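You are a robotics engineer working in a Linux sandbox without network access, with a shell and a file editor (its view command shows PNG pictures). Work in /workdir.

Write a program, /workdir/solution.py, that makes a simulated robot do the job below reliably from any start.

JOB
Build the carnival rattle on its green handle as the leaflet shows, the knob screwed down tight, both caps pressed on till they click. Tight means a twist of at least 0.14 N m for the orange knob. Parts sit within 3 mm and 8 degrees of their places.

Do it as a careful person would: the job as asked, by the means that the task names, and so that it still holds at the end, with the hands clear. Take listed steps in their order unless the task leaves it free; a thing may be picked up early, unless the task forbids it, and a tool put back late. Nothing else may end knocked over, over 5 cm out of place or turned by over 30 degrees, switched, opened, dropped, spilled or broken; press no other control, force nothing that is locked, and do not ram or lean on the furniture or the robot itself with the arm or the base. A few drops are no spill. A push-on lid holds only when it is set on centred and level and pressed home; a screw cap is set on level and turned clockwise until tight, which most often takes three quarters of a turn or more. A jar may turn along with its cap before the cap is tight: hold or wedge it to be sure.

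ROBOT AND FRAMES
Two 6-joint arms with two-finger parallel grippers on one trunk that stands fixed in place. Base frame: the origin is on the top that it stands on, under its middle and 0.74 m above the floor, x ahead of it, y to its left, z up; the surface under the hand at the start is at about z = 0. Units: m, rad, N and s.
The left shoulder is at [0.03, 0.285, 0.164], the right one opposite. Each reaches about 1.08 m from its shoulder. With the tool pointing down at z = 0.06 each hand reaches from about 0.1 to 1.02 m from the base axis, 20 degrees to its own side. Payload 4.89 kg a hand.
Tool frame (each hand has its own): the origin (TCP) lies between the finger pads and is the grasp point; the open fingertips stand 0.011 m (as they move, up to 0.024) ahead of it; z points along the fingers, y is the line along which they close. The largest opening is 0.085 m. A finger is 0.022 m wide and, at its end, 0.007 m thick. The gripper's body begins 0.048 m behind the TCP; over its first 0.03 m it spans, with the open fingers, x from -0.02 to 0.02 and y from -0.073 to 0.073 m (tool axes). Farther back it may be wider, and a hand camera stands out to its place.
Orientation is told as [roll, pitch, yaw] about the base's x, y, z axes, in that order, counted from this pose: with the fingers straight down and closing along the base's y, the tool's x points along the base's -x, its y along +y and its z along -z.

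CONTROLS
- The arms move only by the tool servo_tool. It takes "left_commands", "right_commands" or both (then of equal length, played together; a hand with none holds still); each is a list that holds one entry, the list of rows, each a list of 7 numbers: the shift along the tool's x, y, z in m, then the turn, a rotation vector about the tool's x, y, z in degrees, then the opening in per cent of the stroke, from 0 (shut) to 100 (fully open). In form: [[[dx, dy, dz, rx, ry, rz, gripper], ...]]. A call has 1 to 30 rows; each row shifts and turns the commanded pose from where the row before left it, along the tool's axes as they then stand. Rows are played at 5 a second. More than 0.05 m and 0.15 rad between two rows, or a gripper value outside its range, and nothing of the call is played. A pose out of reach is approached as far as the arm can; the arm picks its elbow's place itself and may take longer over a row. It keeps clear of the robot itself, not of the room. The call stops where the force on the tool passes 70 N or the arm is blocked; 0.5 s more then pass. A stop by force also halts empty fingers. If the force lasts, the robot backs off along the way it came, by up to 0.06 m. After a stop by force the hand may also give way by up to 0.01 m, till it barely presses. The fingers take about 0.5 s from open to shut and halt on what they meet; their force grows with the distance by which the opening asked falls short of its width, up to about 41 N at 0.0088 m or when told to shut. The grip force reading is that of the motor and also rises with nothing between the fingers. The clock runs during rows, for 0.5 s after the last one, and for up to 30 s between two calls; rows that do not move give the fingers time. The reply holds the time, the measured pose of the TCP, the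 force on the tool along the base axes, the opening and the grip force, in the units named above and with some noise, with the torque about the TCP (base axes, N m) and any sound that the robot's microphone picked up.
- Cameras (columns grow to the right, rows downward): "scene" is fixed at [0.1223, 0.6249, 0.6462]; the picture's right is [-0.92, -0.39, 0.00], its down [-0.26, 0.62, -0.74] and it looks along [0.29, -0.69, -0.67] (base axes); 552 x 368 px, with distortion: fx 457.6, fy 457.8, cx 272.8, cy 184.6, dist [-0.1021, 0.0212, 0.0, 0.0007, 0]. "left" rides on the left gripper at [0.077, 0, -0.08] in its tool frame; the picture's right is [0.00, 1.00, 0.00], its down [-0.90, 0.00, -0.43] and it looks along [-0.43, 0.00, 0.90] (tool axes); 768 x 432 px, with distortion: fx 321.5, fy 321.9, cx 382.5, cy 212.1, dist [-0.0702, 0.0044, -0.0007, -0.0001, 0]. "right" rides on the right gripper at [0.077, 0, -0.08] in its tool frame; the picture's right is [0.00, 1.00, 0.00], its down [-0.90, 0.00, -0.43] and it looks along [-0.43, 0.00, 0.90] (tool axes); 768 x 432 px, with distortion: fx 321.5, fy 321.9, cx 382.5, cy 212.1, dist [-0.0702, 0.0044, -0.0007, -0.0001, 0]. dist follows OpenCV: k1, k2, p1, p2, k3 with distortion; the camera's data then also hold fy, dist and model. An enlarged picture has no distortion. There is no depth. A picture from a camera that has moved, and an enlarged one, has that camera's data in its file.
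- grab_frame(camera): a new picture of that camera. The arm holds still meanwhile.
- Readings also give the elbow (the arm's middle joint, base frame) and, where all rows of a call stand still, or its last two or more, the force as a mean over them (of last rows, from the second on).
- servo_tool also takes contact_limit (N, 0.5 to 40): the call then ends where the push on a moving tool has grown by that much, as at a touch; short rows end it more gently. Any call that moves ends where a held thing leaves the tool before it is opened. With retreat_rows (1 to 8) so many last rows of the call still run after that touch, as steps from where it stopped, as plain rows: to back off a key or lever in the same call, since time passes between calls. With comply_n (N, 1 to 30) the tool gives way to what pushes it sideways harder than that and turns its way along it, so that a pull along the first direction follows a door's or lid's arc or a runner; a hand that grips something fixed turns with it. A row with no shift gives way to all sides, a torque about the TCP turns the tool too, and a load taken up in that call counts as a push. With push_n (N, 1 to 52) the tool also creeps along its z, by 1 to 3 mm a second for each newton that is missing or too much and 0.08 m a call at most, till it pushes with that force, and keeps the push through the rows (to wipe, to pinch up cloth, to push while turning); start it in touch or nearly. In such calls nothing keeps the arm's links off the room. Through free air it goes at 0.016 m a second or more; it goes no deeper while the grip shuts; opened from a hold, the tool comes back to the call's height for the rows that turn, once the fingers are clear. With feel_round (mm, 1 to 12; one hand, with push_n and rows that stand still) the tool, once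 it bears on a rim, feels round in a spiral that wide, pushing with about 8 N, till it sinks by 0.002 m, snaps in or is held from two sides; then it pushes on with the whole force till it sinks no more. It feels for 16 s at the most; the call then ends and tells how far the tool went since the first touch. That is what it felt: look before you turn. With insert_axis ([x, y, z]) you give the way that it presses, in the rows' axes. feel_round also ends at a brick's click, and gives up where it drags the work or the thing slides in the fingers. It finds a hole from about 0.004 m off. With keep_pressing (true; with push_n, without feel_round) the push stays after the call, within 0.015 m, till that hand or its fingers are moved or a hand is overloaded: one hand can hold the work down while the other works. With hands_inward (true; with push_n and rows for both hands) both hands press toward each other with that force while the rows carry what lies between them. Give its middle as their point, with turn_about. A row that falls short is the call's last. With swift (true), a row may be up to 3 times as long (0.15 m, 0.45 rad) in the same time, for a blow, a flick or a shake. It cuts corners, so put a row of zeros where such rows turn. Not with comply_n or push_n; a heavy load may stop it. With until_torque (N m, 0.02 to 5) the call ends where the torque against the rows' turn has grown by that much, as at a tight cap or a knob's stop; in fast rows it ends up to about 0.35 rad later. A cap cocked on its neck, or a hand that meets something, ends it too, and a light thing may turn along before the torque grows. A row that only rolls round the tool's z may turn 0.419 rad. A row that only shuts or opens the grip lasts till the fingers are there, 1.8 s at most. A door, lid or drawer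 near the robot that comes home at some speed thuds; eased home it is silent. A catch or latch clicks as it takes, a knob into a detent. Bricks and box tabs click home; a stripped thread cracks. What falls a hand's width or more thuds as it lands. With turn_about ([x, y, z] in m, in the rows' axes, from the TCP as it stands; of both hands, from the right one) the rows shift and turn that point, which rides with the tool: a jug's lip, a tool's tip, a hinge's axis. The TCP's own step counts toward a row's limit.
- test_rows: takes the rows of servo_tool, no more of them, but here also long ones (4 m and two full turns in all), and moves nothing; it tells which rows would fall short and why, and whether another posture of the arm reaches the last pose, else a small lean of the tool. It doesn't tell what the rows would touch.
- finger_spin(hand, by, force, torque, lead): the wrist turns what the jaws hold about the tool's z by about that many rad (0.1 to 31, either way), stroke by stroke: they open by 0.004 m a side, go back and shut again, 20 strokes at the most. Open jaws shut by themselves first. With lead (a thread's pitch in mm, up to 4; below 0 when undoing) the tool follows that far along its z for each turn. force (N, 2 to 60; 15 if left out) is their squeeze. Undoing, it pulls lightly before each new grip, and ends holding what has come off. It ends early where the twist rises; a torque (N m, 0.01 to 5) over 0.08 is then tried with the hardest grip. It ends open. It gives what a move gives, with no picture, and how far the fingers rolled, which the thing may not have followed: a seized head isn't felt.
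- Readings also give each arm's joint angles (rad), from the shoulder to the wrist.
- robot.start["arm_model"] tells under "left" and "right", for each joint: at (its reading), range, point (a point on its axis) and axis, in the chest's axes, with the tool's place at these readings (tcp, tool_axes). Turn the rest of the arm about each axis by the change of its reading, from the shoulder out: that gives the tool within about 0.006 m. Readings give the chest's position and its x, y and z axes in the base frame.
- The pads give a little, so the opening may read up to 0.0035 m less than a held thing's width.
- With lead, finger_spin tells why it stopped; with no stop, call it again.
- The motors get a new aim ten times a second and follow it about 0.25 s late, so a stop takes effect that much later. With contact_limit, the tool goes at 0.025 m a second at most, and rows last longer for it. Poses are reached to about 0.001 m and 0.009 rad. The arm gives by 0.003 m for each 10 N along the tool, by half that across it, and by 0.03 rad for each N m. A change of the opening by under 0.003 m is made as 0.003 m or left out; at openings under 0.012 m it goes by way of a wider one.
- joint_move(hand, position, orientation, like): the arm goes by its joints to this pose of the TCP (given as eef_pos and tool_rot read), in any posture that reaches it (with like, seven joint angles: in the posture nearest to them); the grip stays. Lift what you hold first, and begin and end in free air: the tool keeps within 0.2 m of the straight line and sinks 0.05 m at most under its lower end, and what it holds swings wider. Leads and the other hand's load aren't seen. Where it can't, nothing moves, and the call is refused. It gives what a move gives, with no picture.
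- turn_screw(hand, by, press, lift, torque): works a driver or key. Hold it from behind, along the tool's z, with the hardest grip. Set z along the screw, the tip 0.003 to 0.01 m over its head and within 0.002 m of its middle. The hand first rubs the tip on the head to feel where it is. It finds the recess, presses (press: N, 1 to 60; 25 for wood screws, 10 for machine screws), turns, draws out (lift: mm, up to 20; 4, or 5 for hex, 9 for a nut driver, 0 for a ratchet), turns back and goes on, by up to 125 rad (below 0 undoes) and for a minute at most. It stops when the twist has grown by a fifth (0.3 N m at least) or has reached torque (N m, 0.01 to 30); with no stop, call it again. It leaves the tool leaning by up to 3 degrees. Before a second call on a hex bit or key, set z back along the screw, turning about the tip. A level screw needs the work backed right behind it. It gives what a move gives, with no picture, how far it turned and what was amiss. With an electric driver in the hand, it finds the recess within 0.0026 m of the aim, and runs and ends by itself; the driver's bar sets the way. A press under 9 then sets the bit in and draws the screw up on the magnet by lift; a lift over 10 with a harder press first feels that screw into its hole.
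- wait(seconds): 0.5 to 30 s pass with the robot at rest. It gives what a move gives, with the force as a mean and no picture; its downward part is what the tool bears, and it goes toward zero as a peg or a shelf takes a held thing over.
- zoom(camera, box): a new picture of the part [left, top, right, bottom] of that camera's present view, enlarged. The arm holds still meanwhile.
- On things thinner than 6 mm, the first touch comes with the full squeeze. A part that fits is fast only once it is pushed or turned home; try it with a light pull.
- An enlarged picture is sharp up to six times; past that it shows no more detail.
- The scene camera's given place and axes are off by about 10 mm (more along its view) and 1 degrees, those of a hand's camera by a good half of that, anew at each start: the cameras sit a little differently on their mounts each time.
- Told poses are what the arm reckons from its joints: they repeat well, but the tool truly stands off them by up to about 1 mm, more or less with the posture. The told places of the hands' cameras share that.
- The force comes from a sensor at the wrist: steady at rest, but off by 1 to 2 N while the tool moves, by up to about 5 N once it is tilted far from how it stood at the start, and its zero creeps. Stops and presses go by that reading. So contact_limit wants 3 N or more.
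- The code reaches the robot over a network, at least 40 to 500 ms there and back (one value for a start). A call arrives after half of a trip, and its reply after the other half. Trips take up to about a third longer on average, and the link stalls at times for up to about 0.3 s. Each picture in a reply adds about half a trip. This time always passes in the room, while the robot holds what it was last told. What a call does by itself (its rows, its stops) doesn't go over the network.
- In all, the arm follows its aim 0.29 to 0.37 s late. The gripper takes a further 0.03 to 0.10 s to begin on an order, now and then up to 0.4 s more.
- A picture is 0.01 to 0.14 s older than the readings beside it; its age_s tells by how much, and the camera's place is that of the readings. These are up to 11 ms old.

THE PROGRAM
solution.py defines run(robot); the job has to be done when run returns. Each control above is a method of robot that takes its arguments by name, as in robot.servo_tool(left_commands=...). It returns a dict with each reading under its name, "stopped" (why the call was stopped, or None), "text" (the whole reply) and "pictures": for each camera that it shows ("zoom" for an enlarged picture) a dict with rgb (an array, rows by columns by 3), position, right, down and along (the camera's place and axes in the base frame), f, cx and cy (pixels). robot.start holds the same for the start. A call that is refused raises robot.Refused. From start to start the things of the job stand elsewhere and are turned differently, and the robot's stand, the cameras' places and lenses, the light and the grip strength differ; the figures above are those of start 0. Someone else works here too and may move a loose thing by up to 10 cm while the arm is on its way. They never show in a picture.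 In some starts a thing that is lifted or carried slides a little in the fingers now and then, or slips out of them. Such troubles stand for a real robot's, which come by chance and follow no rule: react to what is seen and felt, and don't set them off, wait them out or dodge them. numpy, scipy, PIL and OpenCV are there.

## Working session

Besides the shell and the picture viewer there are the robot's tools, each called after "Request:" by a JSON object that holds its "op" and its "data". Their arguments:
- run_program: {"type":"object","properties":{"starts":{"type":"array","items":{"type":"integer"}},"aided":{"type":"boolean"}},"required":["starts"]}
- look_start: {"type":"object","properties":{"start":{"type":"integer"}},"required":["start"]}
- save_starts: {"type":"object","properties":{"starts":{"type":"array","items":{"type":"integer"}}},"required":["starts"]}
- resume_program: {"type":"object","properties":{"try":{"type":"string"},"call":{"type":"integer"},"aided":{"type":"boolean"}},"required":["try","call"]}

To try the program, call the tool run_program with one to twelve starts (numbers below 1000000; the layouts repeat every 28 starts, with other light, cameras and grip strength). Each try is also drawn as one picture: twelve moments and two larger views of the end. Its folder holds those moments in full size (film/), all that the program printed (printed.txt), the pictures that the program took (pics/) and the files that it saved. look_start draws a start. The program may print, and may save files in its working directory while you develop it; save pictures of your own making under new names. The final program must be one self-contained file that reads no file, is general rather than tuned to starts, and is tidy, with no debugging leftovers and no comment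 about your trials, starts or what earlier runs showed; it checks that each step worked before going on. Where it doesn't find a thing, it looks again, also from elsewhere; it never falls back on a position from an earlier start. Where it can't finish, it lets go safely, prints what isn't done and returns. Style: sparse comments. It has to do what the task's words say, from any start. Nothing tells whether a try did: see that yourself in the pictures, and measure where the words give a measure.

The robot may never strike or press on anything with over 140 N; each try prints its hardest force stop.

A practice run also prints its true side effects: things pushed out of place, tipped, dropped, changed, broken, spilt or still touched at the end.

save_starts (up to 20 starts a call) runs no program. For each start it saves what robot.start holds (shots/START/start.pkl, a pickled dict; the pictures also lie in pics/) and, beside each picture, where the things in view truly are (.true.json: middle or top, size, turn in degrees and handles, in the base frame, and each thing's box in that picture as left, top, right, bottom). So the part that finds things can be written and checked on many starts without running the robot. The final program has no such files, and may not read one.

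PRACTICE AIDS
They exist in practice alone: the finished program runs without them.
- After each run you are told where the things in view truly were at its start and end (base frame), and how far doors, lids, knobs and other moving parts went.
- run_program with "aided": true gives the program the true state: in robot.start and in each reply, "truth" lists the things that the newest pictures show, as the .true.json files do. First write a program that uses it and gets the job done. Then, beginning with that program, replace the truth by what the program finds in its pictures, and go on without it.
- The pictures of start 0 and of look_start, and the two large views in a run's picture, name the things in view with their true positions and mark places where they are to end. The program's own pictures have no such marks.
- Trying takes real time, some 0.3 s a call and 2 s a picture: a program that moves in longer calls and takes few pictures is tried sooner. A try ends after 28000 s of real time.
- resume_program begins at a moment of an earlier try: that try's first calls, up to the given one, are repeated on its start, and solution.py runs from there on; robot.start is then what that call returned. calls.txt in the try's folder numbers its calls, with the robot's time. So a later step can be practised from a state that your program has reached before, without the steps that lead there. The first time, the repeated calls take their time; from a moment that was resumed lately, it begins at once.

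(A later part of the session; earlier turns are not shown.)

```bash
cd /workdir && cat src/d_arm.py
```

```text
# ---------------------------------------------------------------- an arm

CLEAR_HEIGHT = 0.185


class Arm:
    def __init__(self, robot, name):
        self.robot, self.name = robot, name
        self.side = 1 if name == 'left' else -1
        self.grip = 100.0
        self.sounds = ''
        self.read(robot.start)
        self.aim = self.T
        self.lens = robot.start['pictures'][name]
        u, _, v = np.linalg.svd(np.stack([self.lens[k] for k in ('right', 'down', 'along')], 1))
        self.mount = inv(self.T) @ pose(self.lens['position'], u @ v)
        self.base = np.array(robot.start['arm_model'][name]['point'][0])
        self.rest = pose((0.42, 0.68 * self.side, 0.38), DOWN)
        self.part = self.held = self.exit = None

    def read(self, reply):
        self.T = pose(reply[self.name + '_eef_pos'],
                      Rotation.from_euler('xyz', reply[self.name + '_tool_rot']).as_matrix() @ DOWN)
        self.width = reply[self.name + '_grip_width']
        self.force = np.array(reply[self.name + '_wrist_force'])
        self.torque = np.array(reply[self.name + '_wrist_torque'])
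        self.sounds += ' '.join(line for line in reply.get('text', '').split('\n') if line.startswith('heard'))
        self.reply = reply
        return reply

    def rows(self, way, step, turn=0.14):
        rows, A = [], self.aim
        for B in way:
            shift, spin, R = B[:3, 3] - A[:3, 3], logr(inv(A) @ B), A[:3, :3]
            n = max(1, int(np.ceil(max(np.linalg.norm(shift) / step, np.linalg.norm(spin) / turn))))
            for _ in range(n):
                rows.append([float(v) for v in (*(shift @ R / n), *(spin / n / DEG), self.grip)])
                R = R @ rotv(spin / n)
            A = B
        return rows

    def still(self, n=1):
        return [[0, 0, 0, 0, 0, 0, self.grip]] * n

    def play(self, rows, **options):
        """Returns why the rows were stopped, or None."""
        for k in range(0, len(rows), 30):
            reply = self.read(self.robot.servo_tool(**{self.name + '_commands': [rows[k:k + 30]]}, **options))
            if self.part and self.width < 1.2 * MM:
                part, self.part, self.aim = self.part, None, self.T
                part.fell = self.T @ self.held
                raise Trouble(f'the {part.name} slipped out of the fingers')
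            if reply['stopped']:
                self.aim = self.T
                return reply['stopped']
        return None

    def attempt(self, *way, step=0.04, **options):
        """Moves along the poses; tells whether the last one was reached."""
        if self.play(self.rows(way, step) + self.still(), **options):
            return False
        miss = offset(self.T, way[-1])
        reached = np.linalg.norm(miss[:3]) < 4 * MM and np.linalg.norm(miss[3:]) < 2 * DEG
        self.aim = nudged(way[-1], miss / 2) if reached else self.T
        return reached

    def move(self, *way, **options):
        if not self.attempt(*way, **options):
            raise Trouble(f'the {self.name} arm did not arrive: {self.reply["stopped"]}')

    def heading(self, T):
        """The tool's turn about its own axis, within the range that the wrist can cover."""
        R = rotv(swing(T[:3, 2], -UP)) @ T[:3, :3] @ DOWN
        middle = -self.side * np.pi / 4
        return middle + wrap(yaw_of(R) - middle)

    def awkward(self, T):
        """A cost for wrist turns far from the middle of the range, for leaning, and for a wrist near the arm's base."""
        turn = abs(self.heading(T) + self.side * np.pi / 4)
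        cramped = max(0, 0.248 - np.linalg.norm(backed(T, 0.195)[:2, 3] - self.base[:2]))
        return 0.1 * turn ** 2 + (turn > 140 * DEG) + max(0, angle(T[:3, 2], -UP) - 0.3) + 200 * cramped

    def raised(self, T):
        """T, or the pose over it at which the hand and its load clear everything."""
        load = [apply(self.held, self.part.shape.corners)] if self.part else []
        outline = np.vstack([hand_points(round(self.width / MM), True)] + load)
        return shifted(T, UP * max(0, CLEAR_HEIGHT - apply(T, outline)[:, 2].min()))

    def route(self, *stations):
        """Up, across and down."""
        keys = [np.r_[T[:3, 3], swing(-UP, T[:3, 2]), self.heading(T)] for T in stations]
        way = [self.raised(pose(q[:3], tool_rotation(q[6], q[3:6])))
               for a, b in zip(keys, keys[1:]) for q in np.linspace(a, b, 2 + int(np.abs(b - a)[3:].max()))]
        way = [T for T, before in zip(way, [stations[0]] + way) if np.abs(T - before).max() > 1e-4]
        return way if way and np.abs(way[-1] - stations[-1]).max() < 1e-4 else way + [stations[-1]]

    def travel(self, goal, gently=False):
        """Goes to the goal over the top of everything, by a detour if the straight way is out of reach."""
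        detours = [[pose((x, y * self.side, 0.3), tool_rotation(self.heading(goal) * share))]
                   for x, y, share in ((0.36, 0.1, 0.5), (0.34, 0.3, 0), (0.4, -0.1, 1))]
        for via in [[]] + detours:
            way = self.route(self.aim, *via, goal)
            if via and not self.reaches(way):
                continue
            descent = [way.pop()] if gently and len(way) > 1 and way[-2][2, 3] > goal[2, 3] + MM else []
            if self.attempt(*way):
                return self.move(*descent, step=5 * MM, contact_limit=8) if descent else None
            if self.reply['stopped']:
                break
        raise Trouble(f'the {self.name} arm could not get there')

    def withdraw(self):
        """Lets go of all but a carried part, backs out the way it came and rises clear."""
        if self.part is None and self.grip == 0 and self.width > 1.2 * MM:
            self.open(self.width + 8 * MM)
        if self.exit is not None:
            way = self.exit - self.aim[:3, 3]
            self.attempt(shifted(self.aim, way * 0.02 / max(0.02, np.linalg.norm(way))), step=5 * MM)
            self.attempt(pose(self.exit, self.aim[:3, :3]), step=0.02)
            self.exit = None
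        if self.raised(self.aim)[2, 3] > self.aim[2, 3] + MM:
            self.attempt(self.raised(self.aim))

    def reaches(self, way):
        rows = self.rows(way, 4, np.pi)
        try:
            return 'every row is in reach' in self.robot.test_rows(**{self.name + '_commands': [rows]})['text']
        except self.robot.Refused:
            return False

    def settle(self, goal, points, within):
        """Comes at the goal anew till the points (tool frame) stand that near to their places, sideways."""
        for k in range(12):
            if np.linalg.norm((apply(self.T, points) - apply(goal, points))[:, :2], axis=1).max() < within * (1 + k / 12):
                return
            away = nudged(goal, np.array([2 * MM, 2 * MM, 2 * MM, DEG, DEG, DEG]) * [(-1) ** k, (-1) ** k, 1, 0, 0, 1])
            self.move(away, away, goal)

    def open(self, width):
        self.grip = float(np.clip(100 * width / STROKE, 0, 100))
        self.play(self.still(2))

    def lower(self, z, limit, step=2 * MM):
        """Goes straight down to the height z; tells whether something was met before."""
        bearing = self.force[2] + 0.6 * limit
        for _ in range(3):
            if self.T[2, 3] < z + 0.6 * MM:
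                break
            self.attempt(shifted(self.aim, UP * (z - self.T[2, 3])), step=step, contact_limit=limit)
            if self.reply['stopped'] or self.force[2] > bearing:
                return True
        return False

    def press(self, force, keep=False):
        """Pushes along the tool with that force, then eases off."""
        self.play(self.still(6), push_n=force)
        if not keep:
            self.play(self.still(4), push_n=3)
        self.aim = self.T

    def spin(self, by, torque):
        """Turns what lies between the fingers along its thread; returns why that stopped, or None."""
        reply = self.read(self.robot.finger_spin(hand=self.name, by=by, force=15, torque=torque, lead=float(np.sign(by))))
        self.aim, self.grip = self.T, 100 * self.width / STROKE
        return reply['stopped']

    def view(self, points=None):
        """A picture of the whole field, or an enlarged one round the points."""
        lens, camera = self.lens, self.T @ self.mount
        K = np.array([[lens['f'], 0, lens['cx']], [0, lens.get('fy', lens['f']), lens['cy']], [0, 0, 1]], float)
        dist = np.array(lens.get('dist', np.zeros(5)), float)
        size = np.array(lens['rgb'].shape[1::-1])
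        if points is None:
            rgb = self.robot.grab_frame(camera=self.name)['pictures'][self.name]['rgb']
            wide = np.round(size * 1.15).astype(int)
            flat = np.array([[lens['f'], 0, wide[0] / 2], [0, lens['f'], wide[1] / 2], [0, 0, 1]])
            maps = cv2.initUndistortRectifyMap(K, dist, None, flat, tuple(wide), cv2.CV_32FC1)
            return View({'rgb': cv2.remap(rgb, *maps, cv2.INTER_LINEAR), 'f': lens['f'],
                         'cx': wide[0] / 2, 'cy': wide[1] / 2}, camera)
        Q = apply(inv(camera), points)
        Q = np.c_[np.clip(Q[:, :2] / np.maximum(Q[:, 2:], 0.01), -1.5, 1.5), np.ones(len(Q))]
        uv = cv2.projectPoints(Q, np.zeros(3), np.zeros(3), K, dist)[0][:, 0]
        half = np.clip(np.ptp(uv, axis=0) / 2, size / 12, size / 2 - 1)
        mid = np.clip((uv.min(0) + uv.max(0)) / 2, half, size - 1 - half)
        window = [int(v) for v in (*(mid - half), *(mid + half))]
        return View(self.robot.zoom(camera=self.name, box=window)['pictures']['zoom'], camera)
```

```bash
cd /workdir && cat src/e_bench.py
```

```text
# ---------------------------------------------------------------- what stands where

# Where the camera goes to look for parts, and the corners of the area that is searched, in the rig frame.
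LOOKOUTS = [(0.05, 0.06, 0.40), (0.20, 0.11, 0.38), (-0.12, 0.11, 0.38), (0.06, -0.03, 0.36), (0.06, 0.15, 0.40)]
AREA = np.array([(-0.42, -0.2), (0.48, 0.24)])


def blobs(view, like, z, least, most):
    """Patches of a picture by their area on the level z, largest first: (middle, heading of the long side)."""
    count, labels, stats, _ = cv2.connectedComponentsWithStats((like > 0.5).astype(np.uint8))
    pixel = ((view.T[2, 3] - z) / view.f) ** 2
    found = []
    for k in 1 + np.argsort(-stats[1:, 4]):
        if least < stats[k, 4] * pixel < most:
            P = view.onto(np.argwhere(labels == k)[:, ::-1], z)
            long = np.linalg.eigh(np.cov(P[:, :2].T))[1][:, 1]
            found.append((P.mean(0), np.arctan2(long[1], long[0])))
    return found


def dark_on_wood(view, rig):
    """Whether a picture has the post's dark top and the board's brown where this pose of the rig puts them."""
    board = [(x, y, BOARD_TOP) for x in np.linspace(-0.2, 0.3, 11) for y in np.linspace(-0.05, 0.1, 4)]
    uv = view.project(apply(rig, board + [(0.118, 0, 0.096)]))
    colours, seen = sample(view.smooth, uv[:, None])[:, 0], view.inside(uv)
    if not seen[-1] or seen.mean() < 0.6:
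        return False
    red, _, blue = np.median(colours[seen], 0)
    return red > 1.25 * blue and colours[-1, 0] < 0.75 * red


def level_sigma(part):
    return [4 * MM, 4 * MM, 0.6 * MM, 0.3 * DEG, 0.3 * DEG, 1e-4 if part.turns > 12 else 6 * DEG]


def right_way_up(view, part, T):
    """Whether the end that faces the camera shows a dark hole just if it should."""
    facing = unit(view.T[:3, 3] - T[:3, 3]) @ T[:3, 2]
    if not part.blind_hole or abs(facing) < 0.6:
        return True
    z = np.sign(facing) * part.shape.hi[2]
    P = apply(T, [np.c_[circle(d * MM), np.full(32, z)] for d in (3, 9.5)])
    middle, around = np.median(sample(view.smooth, view.project(P)).sum(2), 1)
    return view.hidden(P[0]).any() or (middle < 0.72 * around) == (facing < 0)


class Bench:
    """Finds the rig and the parts with the hand cameras and keeps track of them."""

    def __init__(self, robot):
        self.robot = robot
        self.left, self.right = Arm(robot, 'left'), Arm(robot, 'right')
        self.arm = self.rig = None
        self.spindle, self.post = Thing(HANDLE), Thing(POST)
        self.parts = kit()
        self.blue, self.cog, self.block, self.tongue, self.checked, self.washer, self.knob, *self.caps = self.parts
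        self.chance = np.random.default_rng(0)

    def things(self, *but):
        known = [t for t in [self.spindle, self.post] + self.parts if t.T is not None and t not in but]
        return [(HOLDERS, self.rig), (STAND, self.rig)] + [(t.shape, t.T) for t in known]

    def beyond(self, P):
        """How far the points lie outside the board's outline."""
        Q = apply(inv(self.rig), P)[..., :2]
        return np.maximum(Q - BOARD.hi[:2], BOARD.lo[:2] - Q).max(-1)

    def floor(self, P):
        return self.rig[2, 3] + BOARD_TOP * (self.beyond(P) < 2 * MM)

    def hand(self, T=None):
        arm = self.arm
        T = arm.T if T is None else T
        return [(hand_shape(round(arm.width / MM)), T)] + ([(arm.part.shape, T @ arm.held)] if arm.part else [])

    def room(self, P, things):
        """The least distance of the points from the things, counted up to 8 mm; negative if too low or too far out."""
        Q = apply(inv(self.rig), P)
        reach = max([BOARD.hi[1] + 0.015] + [apply(inv(self.rig) @ p.T, p.shape.corners)[:, 1].max() + 3 * MM
                                             for p in self.parts if p.T is not None])
        leaflet = (Q[:, 2] < 0.28) & (Q[:, 1] > reach + 0.5 * Q[:, 2])
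        if leaflet.any() or Q[:, 2].min() < MM or BOARD.distance(Q).min() < MM:
            return -1.0
        return gap_to(things, P[Q[:, 2] < 0.18])

    def picture(self, points=None, *but):
        view = self.arm.view(points)
        view.screens = self.hand() + (self.things(*but) + [(BOARD_CORE, self.rig)] if self.rig is not None else [])
        return view

    def sight(self, T, points, screens):
        """The share of the points that the camera would see with the tool at T."""
        camera = T @ self.arm.mount
        Q = apply(inv(camera), points)
        seen = np.all(np.abs(Q[:, :2]) < Q[:, 2:] * [1.1, 0.62], 1)
        for shape, S in screens:
            seen &= ~shape.blocks(apply(inv(S), points), apply(inv(S), camera[:3, 3]))
        return seen.mean()

    def other(self, arm):
        return self.left if arm is self.right else self.right

    def use(self, arm):
        if arm is not self.arm:
            self.other(arm).travel(self.other(arm).rest)
            self.arm = arm

    def nearer(self, point, slack=0.04):
        return self.left if point[1] > (-slack if self.arm is self.left else slack) else self.right

    def looking_down(self, eye):
        R = tool_rotation(0, Y * 22 * DEG)
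        return pose(eye - R @ self.arm.mount[:3, 3], R)

    def look_down_from(self, eye):
        self.arm.grip = 100.0
        self.arm.attempt(*self.arm.route(self.arm.aim, self.looking_down(eye)))

    def find_rig(self):
        for eye in ((0.28, -0.03, 0.44), (0.25, -0.15, 0.44), (0.25, 0.12, 0.44), (0.42, 0, 0.48)):
            self.look_down_from(np.array(eye))
            view = self.picture()
            found = []
            for at, _ in blobs(view, view.tint('green'), 0.09, 5e-5, 3e-3)[:8]:
                guesses = [pose(at * [1, 1, 0], yaw=a * DEG) for a in range(0, 360, 4)]
                guesses = [T for T in guesses if not view.hidden(apply(T, RIG.corners)).any()]
                found += [refine([view], RIG, T, [0.01, 0.01, 0.01, 0.01, 0.01, 0.05], (4, 3, 3))
                          for _, T in search(view, RIG, guesses, 0.025)[:3]]
            T, share = max((f for f in found if dark_on_wood(view, f[0])), key=lambda f: f[1], default=(None, 0))
            if share > 0.6:
                self.rig = self.spindle.T = self.post.T = pose(T[:3, 3] * [1, 1, 0], yaw=yaw_of(T))
                return
        raise Trouble('the stand with the handle was not found')

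    def calibrate(self):
        """Finds how the camera sits on this hand, and the rig's place, from pictures of the rig."""
        arm, s = self.arm, self.arm.side
        middle = np.array([0.06, 0, 0.06])
        stations = [((0.03, 0, 0.15), 0, (0, 0)), ((0, 0, 0.15), 90 * s, (0, 0)),
                    ((0.04, 0.03 * s, 0.2), 0, (-20 * s, 10)), ((0.04, 0, 0.15), -45 * s, (0, 25)),
                    ((0, 0, 0.15), -90 * s, (0, 0))]
        shots = []
        arm.open(STROKE)
        for lift in (0, 0.03):
            for at, heading, lean in stations:
                R = tool_rotation(heading * DEG, np.r_[lean, 0] * DEG)
                arm.attempt(*arm.route(arm.aim, pose(apply(self.rig, middle) + at + UP * lift, R)))
                view = arm.view(apply(self.rig, corners(middle, (0.095, 0.035, 0.05))))
                view.screens = self.hand() + [(HANDLE, self.rig)]
                guesses = [nudged(self.rig, np.r_[0, 0, dz, 0, 0, a * DEG]) for dz in (-0.01, 0, 0.01) for a in (-1.5, 0, 1.5)]
                fits = [refine([view], RIG, T, [0.02] * 3 + [0.04] * 3, (10, 8, 5, 4, 3, 3))
                        for _, T in search(view, RIG, guesses, 0.03)[:3]]
                T, share = max(fits, key=lambda f: f[1], default=(None, 0))
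                if share > 0.75:
                    shots.append((arm.T, inv(view.T) @ T @ pose(middle)))
            if len(shots) < 5:
                continue

            def mount(x):
                return arm.mount @ pose(x[:3], rotv(x[3:6]))

            def rig(x):
                return pose(self.rig[:3, 3] * [1, 1, 0] + x[6:9], yaw=yaw_of(self.rig) + x[9])

            def misfit(x):
                apart = [offset(T @ mount(x) @ seen, rig(x) @ pose(middle)) * [1, 1, 1, 0.1, 0.1, 0.1] for T, seen in shots]
                return np.r_[np.ravel(apart), 0.4 * (x[8] - 0.3 * MM), 0.02 * x[:3], 0.01 * x[3:6]] / MM

            fit = least_squares(misfit, np.zeros(10), x_scale=MM, loss='soft_l1', f_scale=0.3)
            if np.median(np.abs(fit.fun)) < 0.4:
                arm.mount = mount(fit.x)
                self.rig = self.spindle.T = self.post.T = rig(fit.x)
                return
        raise Trouble(f'the {arm.name} camera could not be calibrated')

    def surroundings(self, part, T, radius):
        size = part.shape.corners if part.long else corners(0, part.radius)
        return np.vstack([corners(P, radius * np.array([1, 1, 0])) for P in apply(T, size)])

    def plausible(self, part, T):
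        P = apply(T, part.shape.points[::3])
        return (P[:, 2] - self.floor(P) * (self.beyond(P) < -3 * MM)).min() > -4 * MM and \
            gap_to(self.things(part)[1:], P) > -2.9 * MM

    def propped(self, part, T):
        P = apply(T, part.shape.points[::3])
        return gap_to(self.things(part), P) < 4 * MM or np.ptp(self.floor(P)) > 0

    def shown(self, views, part, T):
        hidden = min(view.hidden(apply(T, part.shape.points)).mean() for view in views)
        return hidden < 0.75 and self.plausible(part, T) and all(right_way_up(view, part, T) for view in views)

    def glance(self, part, guesses, radius, best=0.6):
        """Looks for the part near the guesses, at their height, from where the camera is."""
        view = self.picture(self.surroundings(part, guesses[0], radius), part)
        part.T = None
        for _, T in search(view, part.shape, guesses, radius)[:6]:
            T, share = refine([view], part.shape, T, level_sigma(part), (12, 8, 5, 3, 3))
            if share > best and self.shown([view], part, T):
                part.T, best = T, share
            if best > 0.9:
                break
        return part.T is not None

    def two_views(self, part, T, radius):
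        """Enlarged pictures of a place from two sides from which little hides it."""
        self.use(self.nearer(T[:3, 3], 0.15))
        things, points = self.things(part) + [(BOARD_CORE, self.rig)], apply(T, part.shape.points[::5])
        worth = {}
        for k, r in product(range(8), (0.07, 0.12)):
            eye = np.r_[T[:2, 3] + circle(2 * r, n=8)[k], 0.33]
            S = self.looking_down(eye)
            if self.room(apply(S, hand_points(85, True)), []) > 0 and eye[0] > 0.17:
                worth[tuple(eye)] = self.sight(S, points, things + [(hand_shape(85), S)])
        pairs = [(a, b) for a, b in combinations(worth, 2) if 0.12 < np.linalg.norm(np.subtract(a, b)) < 0.2]
        views = []
        for eye in max(pairs, key=lambda pair: sum(map(worth.get, pair)) + 0.1 * self.chance.random(), default=()):
            self.look_down_from(np.array(eye))
            views.append(self.picture(self.surroundings(part, T, radius), part))
        return views

    def study(self, part, level, leaning, radius):
        """Fits the part to two pictures, from groups of guesses; the leaning ones serve if no level one fits well."""
        views = self.two_views(part, level[0][0], radius)
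        eyes = [view.T[:3, 3] for view in views]
        part.T, best = None, 0.6
        for k, guesses in enumerate(level + leaning if views else []):
            if k >= len(level) and best > 0.8:
                break
            hits = [sum((search(view, part.shape, [G], radius) for view in views), []) for G in guesses]
            for (_, A), (_, B) in sorted((h for h in hits if len(h) == 2), key=lambda h: -h[0][0] - h[1][0])[:4]:
                T = pose(meeting(eyes, [A[:3, 3], B[:3, 3]]), A[:3, :3])
                over = part.bottom(T) - self.floor(T[:3, 3])
                for lying in (False, True)[:1 + (k < len(level) and abs(over) < 0.012)]:
                    sigma = level_sigma(part) if lying else [3 * MM] * 3 + [6 * DEG] * 3
                    F, share = refine(views, part.shape, shifted(T, -UP * over * lying), sigma, (14, 10, 7, 5, 3, 3))
                    share += 0.07 * lying
                    if share > best and (lying or self.propped(part, F)) and self.shown(views, part, F):
                        part.T, best = F, share
        return part.T is not None

    def rests(self, part, at, heading):
        """Groups of poses in which the part may lie at a place: the level ones, upright first, and leaning ones."""
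        ways = [pose()] + part.sides
        if part.long:
            headings = [heading + np.add.outer([0, 180], [0, -2, 2, -4, 4]).ravel() * DEG] * len(ways)
            slants = [rotv(UP * (heading + a * DEG)) @ rotv(Y * pitch * DEG)
                      for a in np.add.outer([0, 180], range(-9, 10, 3)).ravel() for pitch in (-36, -26, -17, -8, 8, 17, 26, 36)]
            leaning = [[pose(at, R) @ way for R in slants] for way in ways[:2]]
        else:
            headings = [np.arange(0, 360 / (part.turns if abs(way[2, 2]) > 0.9 else 1), 7.5) * DEG for way in ways]
            leaning = [[pose(at, rotv(np.r_[lean, 0]) @ rotv(UP * a)) @ way for a in turns[::2] for lean in circle(48 * DEG, n=6)]
                       for way, turns in zip(ways, headings)]
        return [[pose(at, yaw=a) @ way for a in turns] for way, turns in zip(ways, headings)], leaning

    def landing(self, part, eye, through):
        """Where on a ray the part would lie, and whether on some thing rather than on the board or the table."""
        ray = eye + np.outer(np.arange(0.17, -0.002, -MM) - eye[2], (through - eye) / (through - eye)[2])
        free = np.all([shape.distance(apply(inv(T), ray)) > 0 for shape, T in self.things()], 0)
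        met = np.argmin(free & (ray[:, 2] > self.floor(ray)))
        return ray[max(0, met + round(1.3 * part.shape.lo[2] / MM))], not free[met]

    def patches(self, view, part):
        """Places in a wide picture that have the part's colour, each with its heading."""
        like = view.tint(part.colour)
        area = np.prod((part.shape.hi - part.shape.lo)[:2])
        if part is self.checked:
            like = cv2.morphologyEx(like, cv2.MORPH_CLOSE, np.ones((9, 9)))
        found = []
        for at, heading in blobs(view, like, 0.02, 0.15 * area, 5 * area):
            at, on_thing = self.landing(part, view.T[:3, 3], at)
            local = apply(inv(self.rig), at)[:2]
            if np.all((local > AREA[0]) & (local < AREA[1])) and (part.fell is not None or not on_thing):
                found.append((on_thing, len(found), at, heading))
        return [hint[2:] for hint in sorted(found)[:3]]

    def outlines(self, view, part):
        """Places in a wide picture that show the outline of the part lying flat, each with its heading."""
        way, reach = part.sides[0] if part is self.tongue else pose(), 0.07 if part.long else 0.035
        tiles = apply(self.rig, [(x, y, 0) for x, y in product(*[np.arange(a + reach, b, 1.8 * reach) for a, b in AREA.T])])
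        tiles[:, 2] = self.floor(tiles)
        plates = [p.T for p in (self.blue, self.checked) if p.T is not None]
        tiles = np.vstack([tiles] + [apply(T, [(x, 0, 0.003) for x in (-0.05, 0, 0.05)]) for T in plates])
        guesses = [pose(P - UP * part.bottom(way), yaw=a * DEG) @ way
                   for P in tiles for a in range(0, 180, 3 if part.long else 180)]
        view.screens, found = [], []
        for _, T in search(view, part.shape, guesses, reach):
            if all(np.linalg.norm(T[:3, 3] - at) > reach / 2 for at, _ in found) and self.plausible(part, T):
                found.append((T[:3, 3], yaw_of(T)))
            if len(found) == 3:
                break
        return found

    def spot(self, view, part):
        """Looks for the part from where a wide picture was taken; returns the places that need a closer look."""
        if part.home is not None:
            home = self.rig @ part.home
            if self.sight(self.arm.T, apply(home, part.shape.points), self.hand()) < 0.7 and part.fell is None:
                return []
            if self.glance(part, [home], 6 * MM):
                return []
        hints = self.patches(view, part) if part.colour else []
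        if part.home is not None and not hints:
            hints = self.outlines(view, part)
        if part.fell is not None:
            under = self.landing(part, part.fell[:3, 3] + UP, part.fell[:3, 3])[0], yaw_of(part.fell)
            return hints[:1] + [under] + hints[1:]
        for at, heading in hints:
            if not -6 * MM < self.beyond(at) < part.radius:
                upright = self.rests(part, np.r_[at[:2], self.floor(at) - part.shape.lo[2]], heading)[0][0]
                if self.glance(part, upright, 0.012 + part.radius / 10, 0.8):
                    return []
        return hints

    def scan(self):
        """Looks from one place after another till every part is found."""
        for eye in LOOKOUTS:
            missing = sorted((p for p in self.parts if p.T is None), key=lambda p: -p.radius)
            if not missing:
                return
            eye = apply(self.rig, eye) + self.chance.uniform(-0.015, 0.015, 3)
            self.use(self.nearer(eye, 0.15))
            self.look_down_from(eye)
            wide = self.picture()
            for part, hints in [(p, self.spot(wide, p)) for p in missing]:
                any(self.study(part, *self.rests(part, *hint), 0.016 + part.radius / 3) for hint in hints)
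```

```bash
cd /workdir && sed -n 1,300p src/f_job.py
```

```text
# ---------------------------------------------------------------- handling

APPROACH = 0.07
STAND_OFF = 0.026
MOST_LEAN = 58 * DEG
TILTS = np.array([0, 6, -6, 10, -10, 14, -14, 21, -21, 32, -32, 45, -45, 55, -55]) * DEG
ROLLS = np.array([0, 8, -8]) * DEG
SLIDES = np.array([0, 2.5, -2.5, 5, -5, 8, -8]) * MM


@dataclass
class Plan:
    """The tool's pose in the part's frame as it comes (take) and once the pads have squared the part (grasp),
    the part's attitude (stance) and pose (goal) at the end, and how the other hand is to take it there (sequel)."""
    cost: float
    take: np.ndarray
    grasp: np.ndarray
    width: float
    opening: float = 0.0
    bite: float = 1.0
    stance: np.ndarray = None
    goal: np.ndarray = None
    sequel: 'Plan' = None


def square_on(grip, spare, A=pose()):
    G = A @ grip.frame @ pose(UP * (grip.depth - tip(grip.width)))
    return Plan(grip.cost, G, G, grip.width, grip.width + 2 * spare)


def upright(part, grasp):
    """The part's attitude for fitting, with a cost; None if the tool would lean too far."""
    S = FLIP if part.flips and grasp[2, 2] > 0 else pose()
    return S if angle((S @ grasp)[:3, 2], -UP) < 23 * DEG else None, 0.0


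def righting(part, grasp):
    """As upright, or, to right a small part by a tumble, nearly upright or on its side."""
    S = FLIP if part.flips and grasp[2, 2] > 0 else pose()
    lean = swing((S @ grasp)[:3, 2], -UP)
    size = angle((S @ grasp)[:3, 2], -UP)
    if size < (MOST_LEAN if part.long else 38 * DEG):
        return S, 0.0
    for tilt, cost in ((min(size - 38 * DEG, 24 * DEG), 0), (90 * DEG, 2)):
        if not part.long and abs(size - tilt) < MOST_LEAN:
            S = pose(R=rotv(lean * tilt / size)) @ S
            return shifted(S, UP * (part.shape.lo[2] - part.bottom(S))), cost + tilt
    return None, np.inf


def any_way(part, grasp):
    return pose(), 0.0


def onto(places):
    return lambda pick: [replace(pick, goal=place @ pick.stance) for place in places]


class Hands(Bench):
    """Plans grasps that touch nothing else, picks parts up and gets them out of awkward places."""

    def way_out(self, T):
        out = backed(T, APPROACH)
        return [T, backed(T, 0.02), backed(T, 0.045), out, shifted(out, UP * 0.035), shifted(out, UP * 0.07)]

    def way_room(self, T, opening, things):
        """The room of the hand at T and on its way out from there."""
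        gap = 8 * MM
        for coarse, S in product((True, False), self.way_out(T)):
            if gap > 0:
                gap = min(gap, self.room(apply(S, hand_points(round(opening / MM), coarse)), things))
        return gap

    def clearing(self, T, width, things, most):
        """How far over T the hand has room to let go, and that room; None if it is more than most."""
        for lift in np.arange(0.3 * MM, most, MM):
            gap = self.way_room(shifted(T, UP * lift), width + 8 * MM, things)
            if gap > MM:
                return lift, gap
        return None

    def grasps(self, part, stance):
        """All ways to lay the pads on the part's faces with the fingertips clear of what it lies on."""
        bottom = part.bottom(part.T)
        for grip, tilt, roll in product(part.grips, TILTS, ROLLS[:1 if part.long else 3]):
            F = part.T @ grip.frame
            turn = tilt + np.round(np.arctan2(-F[2, 0], -F[2, 2]) / (np.pi / 2)) * np.pi / 2
            square = grip.frame @ pose(R=rotv(Y * turn))
            rolled = square @ pose(R=rotv(X * roll))
            T = part.T @ rolled
            S, base = stance(part, square)
            if S is None or abs(F[2, 1]) > 0.6 or T[2, 2] > -np.cos(MOST_LEAN):
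                continue
            base += grip.cost + 2 * abs(tilt) + 12 * abs(roll) + self.arm.awkward(T)
            face, full = grip.face @ rotv(Y * turn), max(grip.depth, 5 * MM * abs(np.sin(turn)))
            for slide in SLIDES:
                ends = apply(T, corners((slide, 0, full), (0.011, grip.width / 2 + 0.011, 0)))
                backs = [max(0, (floor + 1.6 * MM - ends[:, 2]).max() / -T[2, 2]) for floor in (self.floor(ends), bottom)]
                for back in backs[:1 + (backs[1] > backs[0] + MM)]:
                    bite = full - back - face[np.abs(face[:, 0] - slide) < 9.5 * MM, 2].min(initial=1)
                    if bite > min(3.5 * MM, 0.4 * np.ptp(grip.face[:, 2])):
                        tcp = pose((slide, 0, full - back - tip(grip.width)))
                        cost = base + 50 * abs(slide) + max(0, 1 - bite / (6.5 * MM)) * 2
                        yield Plan(cost, rolled @ tcp, square @ tcp, grip.width, bite=bite, stance=S)

    def picks(self, part, things, stance, most=24):
        """The best ways to take hold of the part where it lies."""
        points, plans = part.shape.points[::4], []
        for plan in sorted(self.grasps(part, stance), key=lambda p: p.cost):
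            if len(plans) >= most and plan.cost > min(p.cost for p in plans):
                break
            T, load = part.T @ plan.take, apply(inv(plan.grasp), points)
            gap, spare = max((self.way_room(T, plan.width + 2 * spare, things) + spare, spare) for spare in (5 * MM, 2.5 * MM))
            gap -= spare
            if (gap > 0.8 * MM and hand_shape(round(plan.width / MM) + 3).distance(load).min() > 0
                    and all(gap_to(things, apply(S, load)) > -1.4 * MM for S in self.way_out(T)[1:])):
                seen = self.sight(backed(T, STAND_OFF), apply(T, load[::2]), things)
                plan.cost += (13 * MM - gap - spare) / (8 * MM) + (gap < 2 * MM) + 1 - seen
                plan.opening = plan.width + 2 * spare
                plans.append(plan)
        return sorted(plans, key=lambda p: p.cost)[:most]

    def arms_for(self, part):
        """Puts the arm nearer to the part to use, then the other one."""
        first = self.nearer(part.T[:3, 3])
        for arm in (first, self.other(first)):
            self.use(arm)
            yield arm

    def plan(self, part, stance, ends, drop=8 * MM):
        """The best way to bring the part to one of the goals that ends(pick) offers, or None."""
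        things, held = self.things(part), self.arm.part is part
        for arm in [self.arm] if held else self.arms_for(part):
            picks = ([Plan(0, None, inv(arm.held), arm.width, stance=stance(part, inv(arm.held))[0])] if held
                     else self.picks(part, things, stance))
            pairs = [replace(end, cost=end.cost + arm.awkward(end.goal @ end.grasp))
                     for pick in picks if pick.stance is not None for end in ends(pick)]
            plans = []
            for plan in sorted(pairs, key=lambda p: p.cost):
                clear = len(plans) < 30 and self.clearing(plan.goal @ plan.grasp, plan.width, things, drop)
                if clear:
                    plans.append(replace(plan, cost=plan.cost + 150 * clear[0] + 1 - clear[1] / (8 * MM)))
            for plan in sorted(plans, key=lambda p: p.cost):
                put, way = plan.goal @ plan.grasp, [arm.aim]
                if not held:
                    out = backed(part.T @ plan.take, APPROACH)
                    way = arm.route(arm.aim, out) + [part.T @ plan.take, out]
                if arm.reaches(way + arm.route(way[-1], shifted(put, UP * APPROACH)) + [put]):
                    return plan
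        return None

    def grasp(self, part, plan, look=True):
        """Closes the fingers on the part, after a last look at it."""
        arm = self.arm
        arm.grip = 100 * plan.opening / STROKE
        arm.travel(backed(part.T @ plan.take, APPROACH), gently=True)
        arm.exit = arm.aim[:3, 3]
        arm.move(backed(part.T @ plan.take, STAND_OFF), step=5 * MM, contact_limit=6)
        if look and self.sight(arm.T, apply(part.T, part.shape.points), self.hand() + self.things(part)) > 0.3:
            known = part.T
            if not self.glance(part, [known], 5 * MM, 0.5):
                part.T = known
                raise Trouble(f'the {part.name} is no longer where it was')
        T = part.T @ plan.take
        arm.settle(backed(T, STAND_OFF), np.zeros((1, 3)), 0.6 * MM)
        if not arm.attempt(T, step=3 * MM, contact_limit=6) and (T - arm.T)[:3, 3] @ T[:3, 2] > 1.5 * MM:
            raise Trouble(f'the fingers met something beside the {part.name}')
        if plan.bite < 3 * MM:
            arm.lower(T[2, 3] - 4 * MM, 4, MM)
            arm.move(shifted(arm.T, UP * (tip(plan.width) - tip(plan.opening) + 0.6 * MM)))
        arm.open(0)
        if not max(plan.width - 4 * MM, 1.2 * MM) < arm.width < plan.width + 2.5 * MM:
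            arm.open(plan.opening)
            raise Trouble(f'the fingers did not get the {part.name}')

    def carry(self, part, plan):
        arm = self.arm
        arm.part, arm.held, part.T = part, inv(plan.grasp) @ plan.take @ inv(arm.T) @ part.T, None

    def bring(self, part, *purpose):
        """Picks the part up, unless it is held, in a way that serves the purpose; returns the plan or None."""
        plan = self.plan(part, *purpose)
        if plan and self.arm.part is None:
            self.grasp(part, plan)
            self.carry(part, plan)
            self.arm.withdraw()
        return plan

    def measure_hold(self):
        """Sees how the part sits in the fingers."""
        arm, part = self.arm, self.arm.part
        shape = part.shape
        view = arm.view(apply(arm.T @ arm.held, corners((shape.lo + shape.hi) / 2, (shape.hi - shape.lo) / 2 + 7 * MM)))
        view.screens = self.hand()[:1]
        sigma = [0.7 * MM, MM, 4 * MM, DEG, 4 * DEG, 1e-4 if part.turns > 12 else 2 * DEG]
        slides = [(0, 0, MM)] + list(product((0, 5, 10), (0, 4, -4, 9, -9, 15, -15, 22, -22, 30, -30), [8 * MM]))
        best, best_score = None, 0.5
        for sunk, pitch, radius in slides:
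            for _, T in search(view, shape, [arm.T @ nudged(arm.held, np.r_[UP * sunk * MM, Y * pitch * DEG])], radius):
                x, share = align([view], shape, lambda x, k: arm.T @ nudged(arm.held, x), sigma, (14, 10, 6, 4, 3, 3),
                                 offset(inv(arm.T) @ T, arm.held))
                score = share - min(0.25, 0.01 * np.abs(x[[0, 2, 4]]) @ (4 / MM, 1 / MM, 1 / DEG))
                if score > best_score:
                    best, best_score = nudged(arm.held, x), score
            if best_score > 0.85:
                break
        if best is None:
            raise Trouble(f'the {part.name} is not seen in the fingers')
        arm.held = best

    def release(self):
        arm = self.arm
        arm.part.T, arm.part = arm.T @ arm.held, None
        arm.exit = backed(arm.aim, APPROACH)[:3, 3]
        arm.withdraw()

    def to_come(self, parts):
        return [(p.shape, self.rig @ p.seat) for p in parts]

    def free_places(self, part):
        """Upright poses of the part on the board with room all round."""
        if part.long:
            return [self.rig @ part.home @ turned(UP, a) for a in (0, 180)]
        grid = np.array([(x, y, BOARD_TOP) for x in np.arange(-0.2, 0.31, 0.01) for y in np.arange(-0.02, 0.131, 0.01)])
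        P = apply(self.rig, grid)
        gap = np.minimum(0.045, -self.beyond(P) - part.radius)
        for shape, T in self.things(part) + self.to_come(self.parts):
            for z, wide in ((0.01, 0), (0.006, 0), (0.044, 0.02), (0.09, 0.035)):
                d = shape.distance(apply(inv(T), P + UP * z))
                gap = np.minimum(gap, d - part.radius - wide * (apply(T, shape.corners)[:, 2].max() > 0.05))
        worth = gap - 0.03 * np.linalg.norm(P - (self.arm.T if part.T is None else part.T)[:3, 3], axis=1)
        best = np.argmax(worth)
        second = np.argmax(worth - (np.linalg.norm(P - P[best], axis=1) < 0.08))
        return [pose(P[k] - UP * part.shape.lo[2], yaw=a * DEG) for k in (best, second) for a in range(0, 360, 30)
                if k == best or gap[k] > min(0.03, 0.8 * gap[best])]

    def set_aside(self, part):
        """Moves a part to a free place, upright or a step nearer to upright; tells whether there was a way."""
        plan = self.bring(part, righting, onto(self.free_places(part)))
        if plan is None:
            return False
        arm = self.arm
        arm.travel(arm.raised(plan.goal @ plan.grasp))
        with suppress(Trouble):
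            self.measure_hold()
        T = plan.goal @ inv(arm.held)
        lift, _ = self.clearing(T, arm.width, self.things(), 0.015) or (0, 0)
        arm.travel(shifted(T, UP * (lift + 0.008)), gently=True)
        arm.lower(T[2, 3] + lift, 5)
        self.release()
        part.fell = None
        if part.tilt(part.T) > 5 * DEG or part.T[2, 3] > plan.goal[2, 3] + 2.5 * MM:
            part.fell, part.T = part.T, None
        return True

    def make_room(self, part):
        """Sets a close neighbour aside."""
        near = [p for p in self.parts if p is not part and p.T is not None and not (p.placed or p.long or self.arm.part)
                and part.shape.distance(apply(inv(part.T), p.T[:3, 3])) < 0.05]
        return any(self.set_aside(p) for p in near)

    def offers(self, part, pick):
        """Poses in which to hold the part out so that the other hand gets a grasp fit for building."""
        side, meeting_point = self.arm.side, np.array([self.rig[0, 3] + 0.09, 0, 0.27])
        giver = [(hand_shape(round(pick.width / MM) + 8, 8), pick.grasp)]
        for grip, A in product(part.grips, part.alike):
            sequel = square_on(grip, 9 * MM, A)
            a, b = pick.grasp[:3, 2], sequel.take[:3, 2]
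            half = angle(a, b) / 2
            if half < 35 * DEG or upright(part, sequel.take)[0] is None:
                continue
            if gap_to(giver, apply(sequel.take, hand_points(round(sequel.opening / MM)))) > 7 * MM:
                axes = [(0, s * np.sin(half), -np.cos(half)) for s in (-side, side)] + [-X]
                R = Rotation.align_vectors(axes, [a, b, pick.grasp[:3, 0]], [1, 1, 0.1])[0].as_matrix()
                goal = pose(meeting_point, R)
                cost = pick.cost + sequel.cost + self.other(self.arm).awkward(goal @ sequel.take)
                yield replace(pick, cost=cost, goal=goal, sequel=sequel)

    def hand_over(self, part):
        """Passes a long part that lies the wrong way from one hand to the other; tells whether there was a way."""
        plan = part.long and self.bring(part, any_way, lambda pick: self.offers(part, pick))
        if not plan:
            return False
        giver, taker = self.arm, self.other(self.arm)
        giver.travel(plan.goal @ plan.grasp)
        self.measure_hold()
        self.arm, part.T = taker, giver.T @ giver.held
        try:
            self.grasp(part, plan.sequel, look=False)
        except Trouble:
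            taker.withdraw()
            part.T = None
            self.use(giver)
            raise
        self.carry(part, plan.sequel)
        giver.part, giver.exit, taker.exit = None, backed(giver.aim, APPROACH)[:3, 3], None
        giver.withdraw()
        giver.travel(giver.rest)
```

```bash
cd /workdir && sed -n 300,570p src/f_job.py
```

```text
        giver.travel(giver.rest)
        return True

    def shifts(self, part, things):
        """Free ways along which to push the part, each with its worth: away from the rattle, but on the board."""
        P = apply(part.T, part.shape.points[::4]) + UP * MM
        for way, length in product(np.c_[circle(2, n=24), np.zeros(24)] @ self.rig[:3, :3].T, (0.04, 0.07, 0.1)):
            path = np.vstack([P + way * s for s in np.arange(0.005, length + MM, 0.005)])
            if gap_to(things, path) > min(MM, gap_to(things, P) - MM) and np.all(self.floor(path) < path[:, 2] + 4 * MM):
                end = part.T[:3, 3] + way * length
                x, y, _ = apply(inv(self.rig), end)
                worth = min(np.hypot(x - np.clip(x, -0.02, 0.14), y), 0.11) - 0.2 * np.hypot(x - 0.06, y - 0.07)
                worth -= 2 * max(0, self.beyond(end) + 0.015) + part.long * 0.05 * abs(way @ part.T[:3, 1:3]).max()
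                yield way, length, worth + 0.005 * self.chance.random()

    def sweeps(self, part):
        """Where the shut fingertips can start and end to push the part into the open, best first."""
        things, options = self.things(part), []
        P = apply(part.T, part.shape.points)
        for way, length, worth in self.shifts(part, things):
            across = np.cross(UP, way)
            aside = (P - part.T[:3, 3]) @ across
            leans = [0 * way] + [axis * a * DEG for axis in (way, -way, across, -across) for a in (20, 38, 52)]
            for lean, k, off in product(leans, range(4), (0, 0.7, -0.7)):
                T = pose(R=tool_rotation(np.arctan2(way[1], way[0]) + k * np.pi / 2, lean))
                ends = apply(T, corners((0, 0, tip(0)), (0.011, 0.0076, 0)))
                start = part.T[:3, 3] + across * off * aside.max() + way * ((P - part.T[:3, 3]) @ way - 0.022).min()
                start[2] = self.floor(start) + 2 * MM
                T = shifted(T, start - ends[ends[:, 2] < ends[:, 2].min() + MM].mean(0))
                options.append((self.arm.awkward(T) + abs(off) - 40 * worth, T, way * (length + 0.012)))
        for _, T, shift in sorted(options, key=lambda option: option[0]):
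            if (all(self.way_room(shifted(T, shift * k), 0, things) > 0.8 * MM for k in (0.5, 0, 1, 0.25, 0.75))
                    and self.way_room(T, 0, [(part.shape, part.T)]) > 2 * MM):
                yield T, shift

    def sweep(self, part):
        """Pushes a part that cannot be gripped where it lies into the open; tells whether there was a way."""
        for arm in [] if self.arm.part else self.arms_for(part):
            for T, shift in islice(self.sweeps(part), 25):
                if arm.reaches(arm.route(arm.aim, backed(T, APPROACH)) + [T, shifted(T, shift)]):
                    arm.grip = 0.0
                    arm.travel(backed(T, APPROACH), gently=True)
                    arm.exit = arm.aim[:3, 3]
                    arm.move(shifted(T, UP * 2 * MM), step=5 * MM, contact_limit=6)
                    arm.lower(T[2, 3] - 5 * MM, 4, MM)
                    arm.move(shifted(arm.T, UP * 1.2 * MM))
                    arm.attempt(shifted(arm.aim, shift), step=4 * MM, contact_limit=10)
                    arm.attempt(shifted(arm.T, UP * 2 * MM - unit(shift) * 4 * MM))
                    arm.exit = backed(arm.aim, APPROACH)[:3, 3]
                    arm.withdraw()
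                    part.fell, part.T = shifted(part.T, shift), None
                    return True
        return False


# ---------------------------------------------------------------- building

TWIST = 0.25


class Job(Hands):
    def guides(self, part):
        """What the part goes onto, each with the x (rig frame) at which the two meet."""
        if part is self.tongue:
            return [(self.block, 0.114), (self.spindle, 0)]
        if part is self.block or part in self.caps:
            return [(self.blue, 0.12)]
        return [(self.spindle, 0)] + {self.blue: [(self.post, 0.118)], self.checked: [(self.blue, 0.12)]}.get(part, [])

    def seat(self, part):
        guides, xs = zip(*self.guides(part))
        frames = [g.T @ inv(g.seat) for g in guides]
        marks = [apply(F, (x, 0, g.seat[2, 3] + g.shape.hi[2] - 8 * MM)) for F, x, g in zip(frames, xs, guides)]
        along = (marks[1] - marks[0]) / (xs[1] - xs[0]) if len(marks) > 1 else frames[0][:3, 0]
        return pose((*marks[0][:2], self.rig[2, 3]), yaw=np.arctan2(along[1], along[0])) @ shifted(part.seat, -X * xs[0])

    def in_place(self, part):
        if part.T is None:
            return False
        seat = self.seat(part)
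        if part.turns >= 12:
            seat = pose(seat[:3, 3], yaw=yaw_of(part.T))
        high = 6 * MM if part is self.knob else 3.2 * MM
        for A in part.alike:
            miss = apply(part.T @ A, part.shape.corners * 0.8) - apply(seat, part.shape.corners * 0.8)
            if np.abs(miss[:, :2]).max() < 2.8 * MM and -3 * MM < miss[:, 2].min() and miss[:, 2].max() < high:
                part.T = part.T @ A
                return True
        return False

    def sight_guide(self, part, guide):
        """With the tool turned as it will be, looks past the held part at what that goes onto."""
        arm = self.arm
        shape = PIN_TIPS if guide is self.blue and self.block.placed else guide.shape
        points = apply(guide.T, shape.points)
        points = points[points[:, 2] > points[:, 2].max() - 0.012][::3]
        T = arm.raised(self.seat(part) @ inv(arm.held))
        options = [shifted(T, T[:3, :3] @ (x, y, 0) * [1, 1, 0])
                   for x in (0, 0.03, -0.03, -0.06) for y in (0, 0.02, -0.02, 0.035, -0.035)]
        around = np.vstack([points + d * 2 * MM for d in (X, -X, Y, -Y)])
        arm.travel(max(options, key=lambda G: self.sight(G, around, self.hand(G)) - 2 * np.linalg.norm((G - T)[:3, 3])
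                       + 0.05 * self.chance.random()))
        low = points * [1, 1, 0] + UP * 0.1
        view = self.picture(np.vstack([corners(P, 0.02) for P in np.vstack([points, low])[::5]]), guide)
        sigma = [MM, MM, 0.4 * MM, 0.2 * DEG, 0.2 * DEG, 0.2 * DEG if shape is PIN_TIPS else DEG]
        starts = [guide.T] + [T for _, T in search(view, shape, [guide.T], 3 * MM)]
        T, share = max((refine([view], shape, T, sigma) for T in starts), key=lambda f: f[1])
        if share < 0.35:
            raise Trouble(f'the place for the {part.name} is not seen as it should be')
        guide.T = T

    def threaded(self, part):
        """How far over its seat the part may be let go without leaving its guide."""
        return min(8 * MM, part.entry - part.bottom(part.seat) - 2.2 * MM)

    def fetch(self, part):
        """Gets the part into the fingers in a way in which it can be fitted."""
        for _ in range(6):
            self.locate(part)
            seat = self.seat(part)
            places = [seat @ turned(UP, 360 * k / part.turns) for k in range(part.turns)]
            plan = self.bring(part, upright, onto(places), self.threaded(part))
            if plan:
                self.arm.held = self.arm.held @ inv(plan.goal) @ seat
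                return
            if not (self.hand_over(part) or self.set_aside(part) or self.make_room(part) or self.sweep(part)):
                break
        raise Trouble(f'there is no way to take the {part.name}')

    def set_on(self, part):
        """Lines the held part up with its guides, lowers it home and lets go."""
        arm = self.arm
        for guide, _ in self.guides(part):
            self.sight_guide(part, guide)
        self.measure_hold()
        feeling = self.chance.normal(0, 0.25 * MM * min(part.misses, 4), 3) * [1, 1, 0]
        T = shifted(self.seat(part), feeling) @ inv(arm.held)
        clear = self.clearing(T, arm.width, self.things(), self.threaded(part))
        if not clear:
            raise Trouble(f'the {part.name} has slid too far in the fingers')
        over = shifted(T, UP * (part.entry + 5 * MM - part.bottom(part.seat)))
        arm.move(shifted(over, UP * 0.015), over)
        ends = np.outer([-0.7, 0.7], X * part.shape.hi[0])
        arm.settle(over, apply(arm.held, ends), 0.25 * MM if part is self.tongue else 0.4 * MM)
        arm.exit, arm.sounds = arm.aim[:3, 3], ''
        arm.lower(T[2, 3] + clear[0], 8)
        if arm.T[2, 3] > T[2, 3] + clear[0] + part.proud and 'snap' not in arm.sounds:
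            part.misses += 1
            raise Trouble(f'the {part.name} did not go on')
        self.release()
        part.clicked = 'snap' in arm.sounds

    def confirm(self, part):
        for _ in range(2):
            seat = self.seat(part)
            guesses = [seat @ turned(UP, a) for a in ((0, 10, 20) if part is self.knob else (0,))]
            if self.study(part, [guesses], [], 5 * MM) and self.in_place(part):
                return
        part.fell = seat
        raise Trouble(f'the {part.name} is not seen in its place')

    def tighten(self, knob):
        plans = [square_on(grip, 5 * MM) for grip in knob.grips]
        knob.T = pose(knob.T[:3, 3], yaw=yaw_of(knob.T))
        self.grasp(knob, min(plans, key=lambda p: self.arm.awkward(knob.T @ p.take)))
        arm = self.arm
        arm.press(6, keep=True)
        for _ in range(3):
            stopped = arm.spin(31, TWIST)
            if stopped:
                break
        arm.withdraw()
        if 'torque' not in (stopped or ''):
            raise Trouble('the knob did not come tight')

    def press_home(self, cap):
        arm = self.arm
        T = pose(cap.T[:3, 3] + UP * (cap.shape.hi[2] + tip(0)), tool_rotation(-arm.side * np.pi / 2))
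        arm.grip, arm.sounds = 0.0, ''
        arm.travel(shifted(T, UP * 0.008))
        arm.lower(T[2, 3] - 2 * MM, 5, MM)
        for force in (20, 35, 50):
            arm.press(force)
            cap.clicked |= 'snap' in arm.sounds
            if cap.clicked:
                break
        arm.withdraw()
        if not cap.clicked:
            raise Trouble(f'the {cap.name} did not click')

    def fit(self, part):
        self.locate(part)
        if not part.placed and not self.in_place(part):
            self.fetch(part)
            self.set_on(part)
            self.confirm(part)
        part.placed = True
        if part is self.knob:
            self.tighten(part)
        elif part in self.caps:
            self.press_home(part)
        part.done = True

    def locate(self, part):
        if self.arm.part not in (None, part):
            self.set_aside(self.arm.part)
        if self.arm.part is None and part.T is None:
            self.scan()
        if self.arm.part is not part and (part.T is None or self.arm.part):
            raise Trouble(f'the {part.name} was not found')

    def clear_site(self, part):
        """Sets a part aside if the growing rattle would shut it in."""
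        self.locate(part)
        earlier = self.parts[:self.parts.index(part)]
        things = self.things(part, *earlier) + self.to_come(earlier)
        picks = [] if self.arm.part else self.picks(part, things, upright, 1)
        if not picks or picks[0].cost > 1.6:
            self.set_aside(part)

    def persist(self, step, *on, times=12):
        for _ in range(times):
            try:
                self.arm.withdraw()
                return step(*on)
            except (Trouble, self.robot.Refused) as why:
                print('Trying again:', why)
                for part in self.parts:
                    if not part.placed and self.arm.part is None:
                        part.T = None
        raise Trouble('too many tries')

    def build(self):
        self.use(self.right)
        self.find_rig()
        self.calibrate()
        self.use(self.left)
        self.calibrate()
        self.assemble()

    def assemble(self):
        for part in self.parts:
            if not part.long and not self.blue.placed:
                with suppress(Trouble):
                    self.persist(self.clear_site, part, times=3)
        for part in self.parts:
            if not part.done:
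                self.persist(self.fit, part)

    def finish(self):
        arm = self.arm
        if arm.part and not self.set_aside(arm.part):
            arm.lower(0, 5)
            self.release()
        arm.travel(arm.rest)


def run(robot):
    job = Job(robot)
    try:
        job.build()
    except (Trouble, robot.Refused) as why:
        print(f'Giving up ({why}). Not fitted:', ', '.join(p.name for p in job.parts if not p.done))
    with suppress(Trouble):
        job.persist(job.finish, times=3)
```

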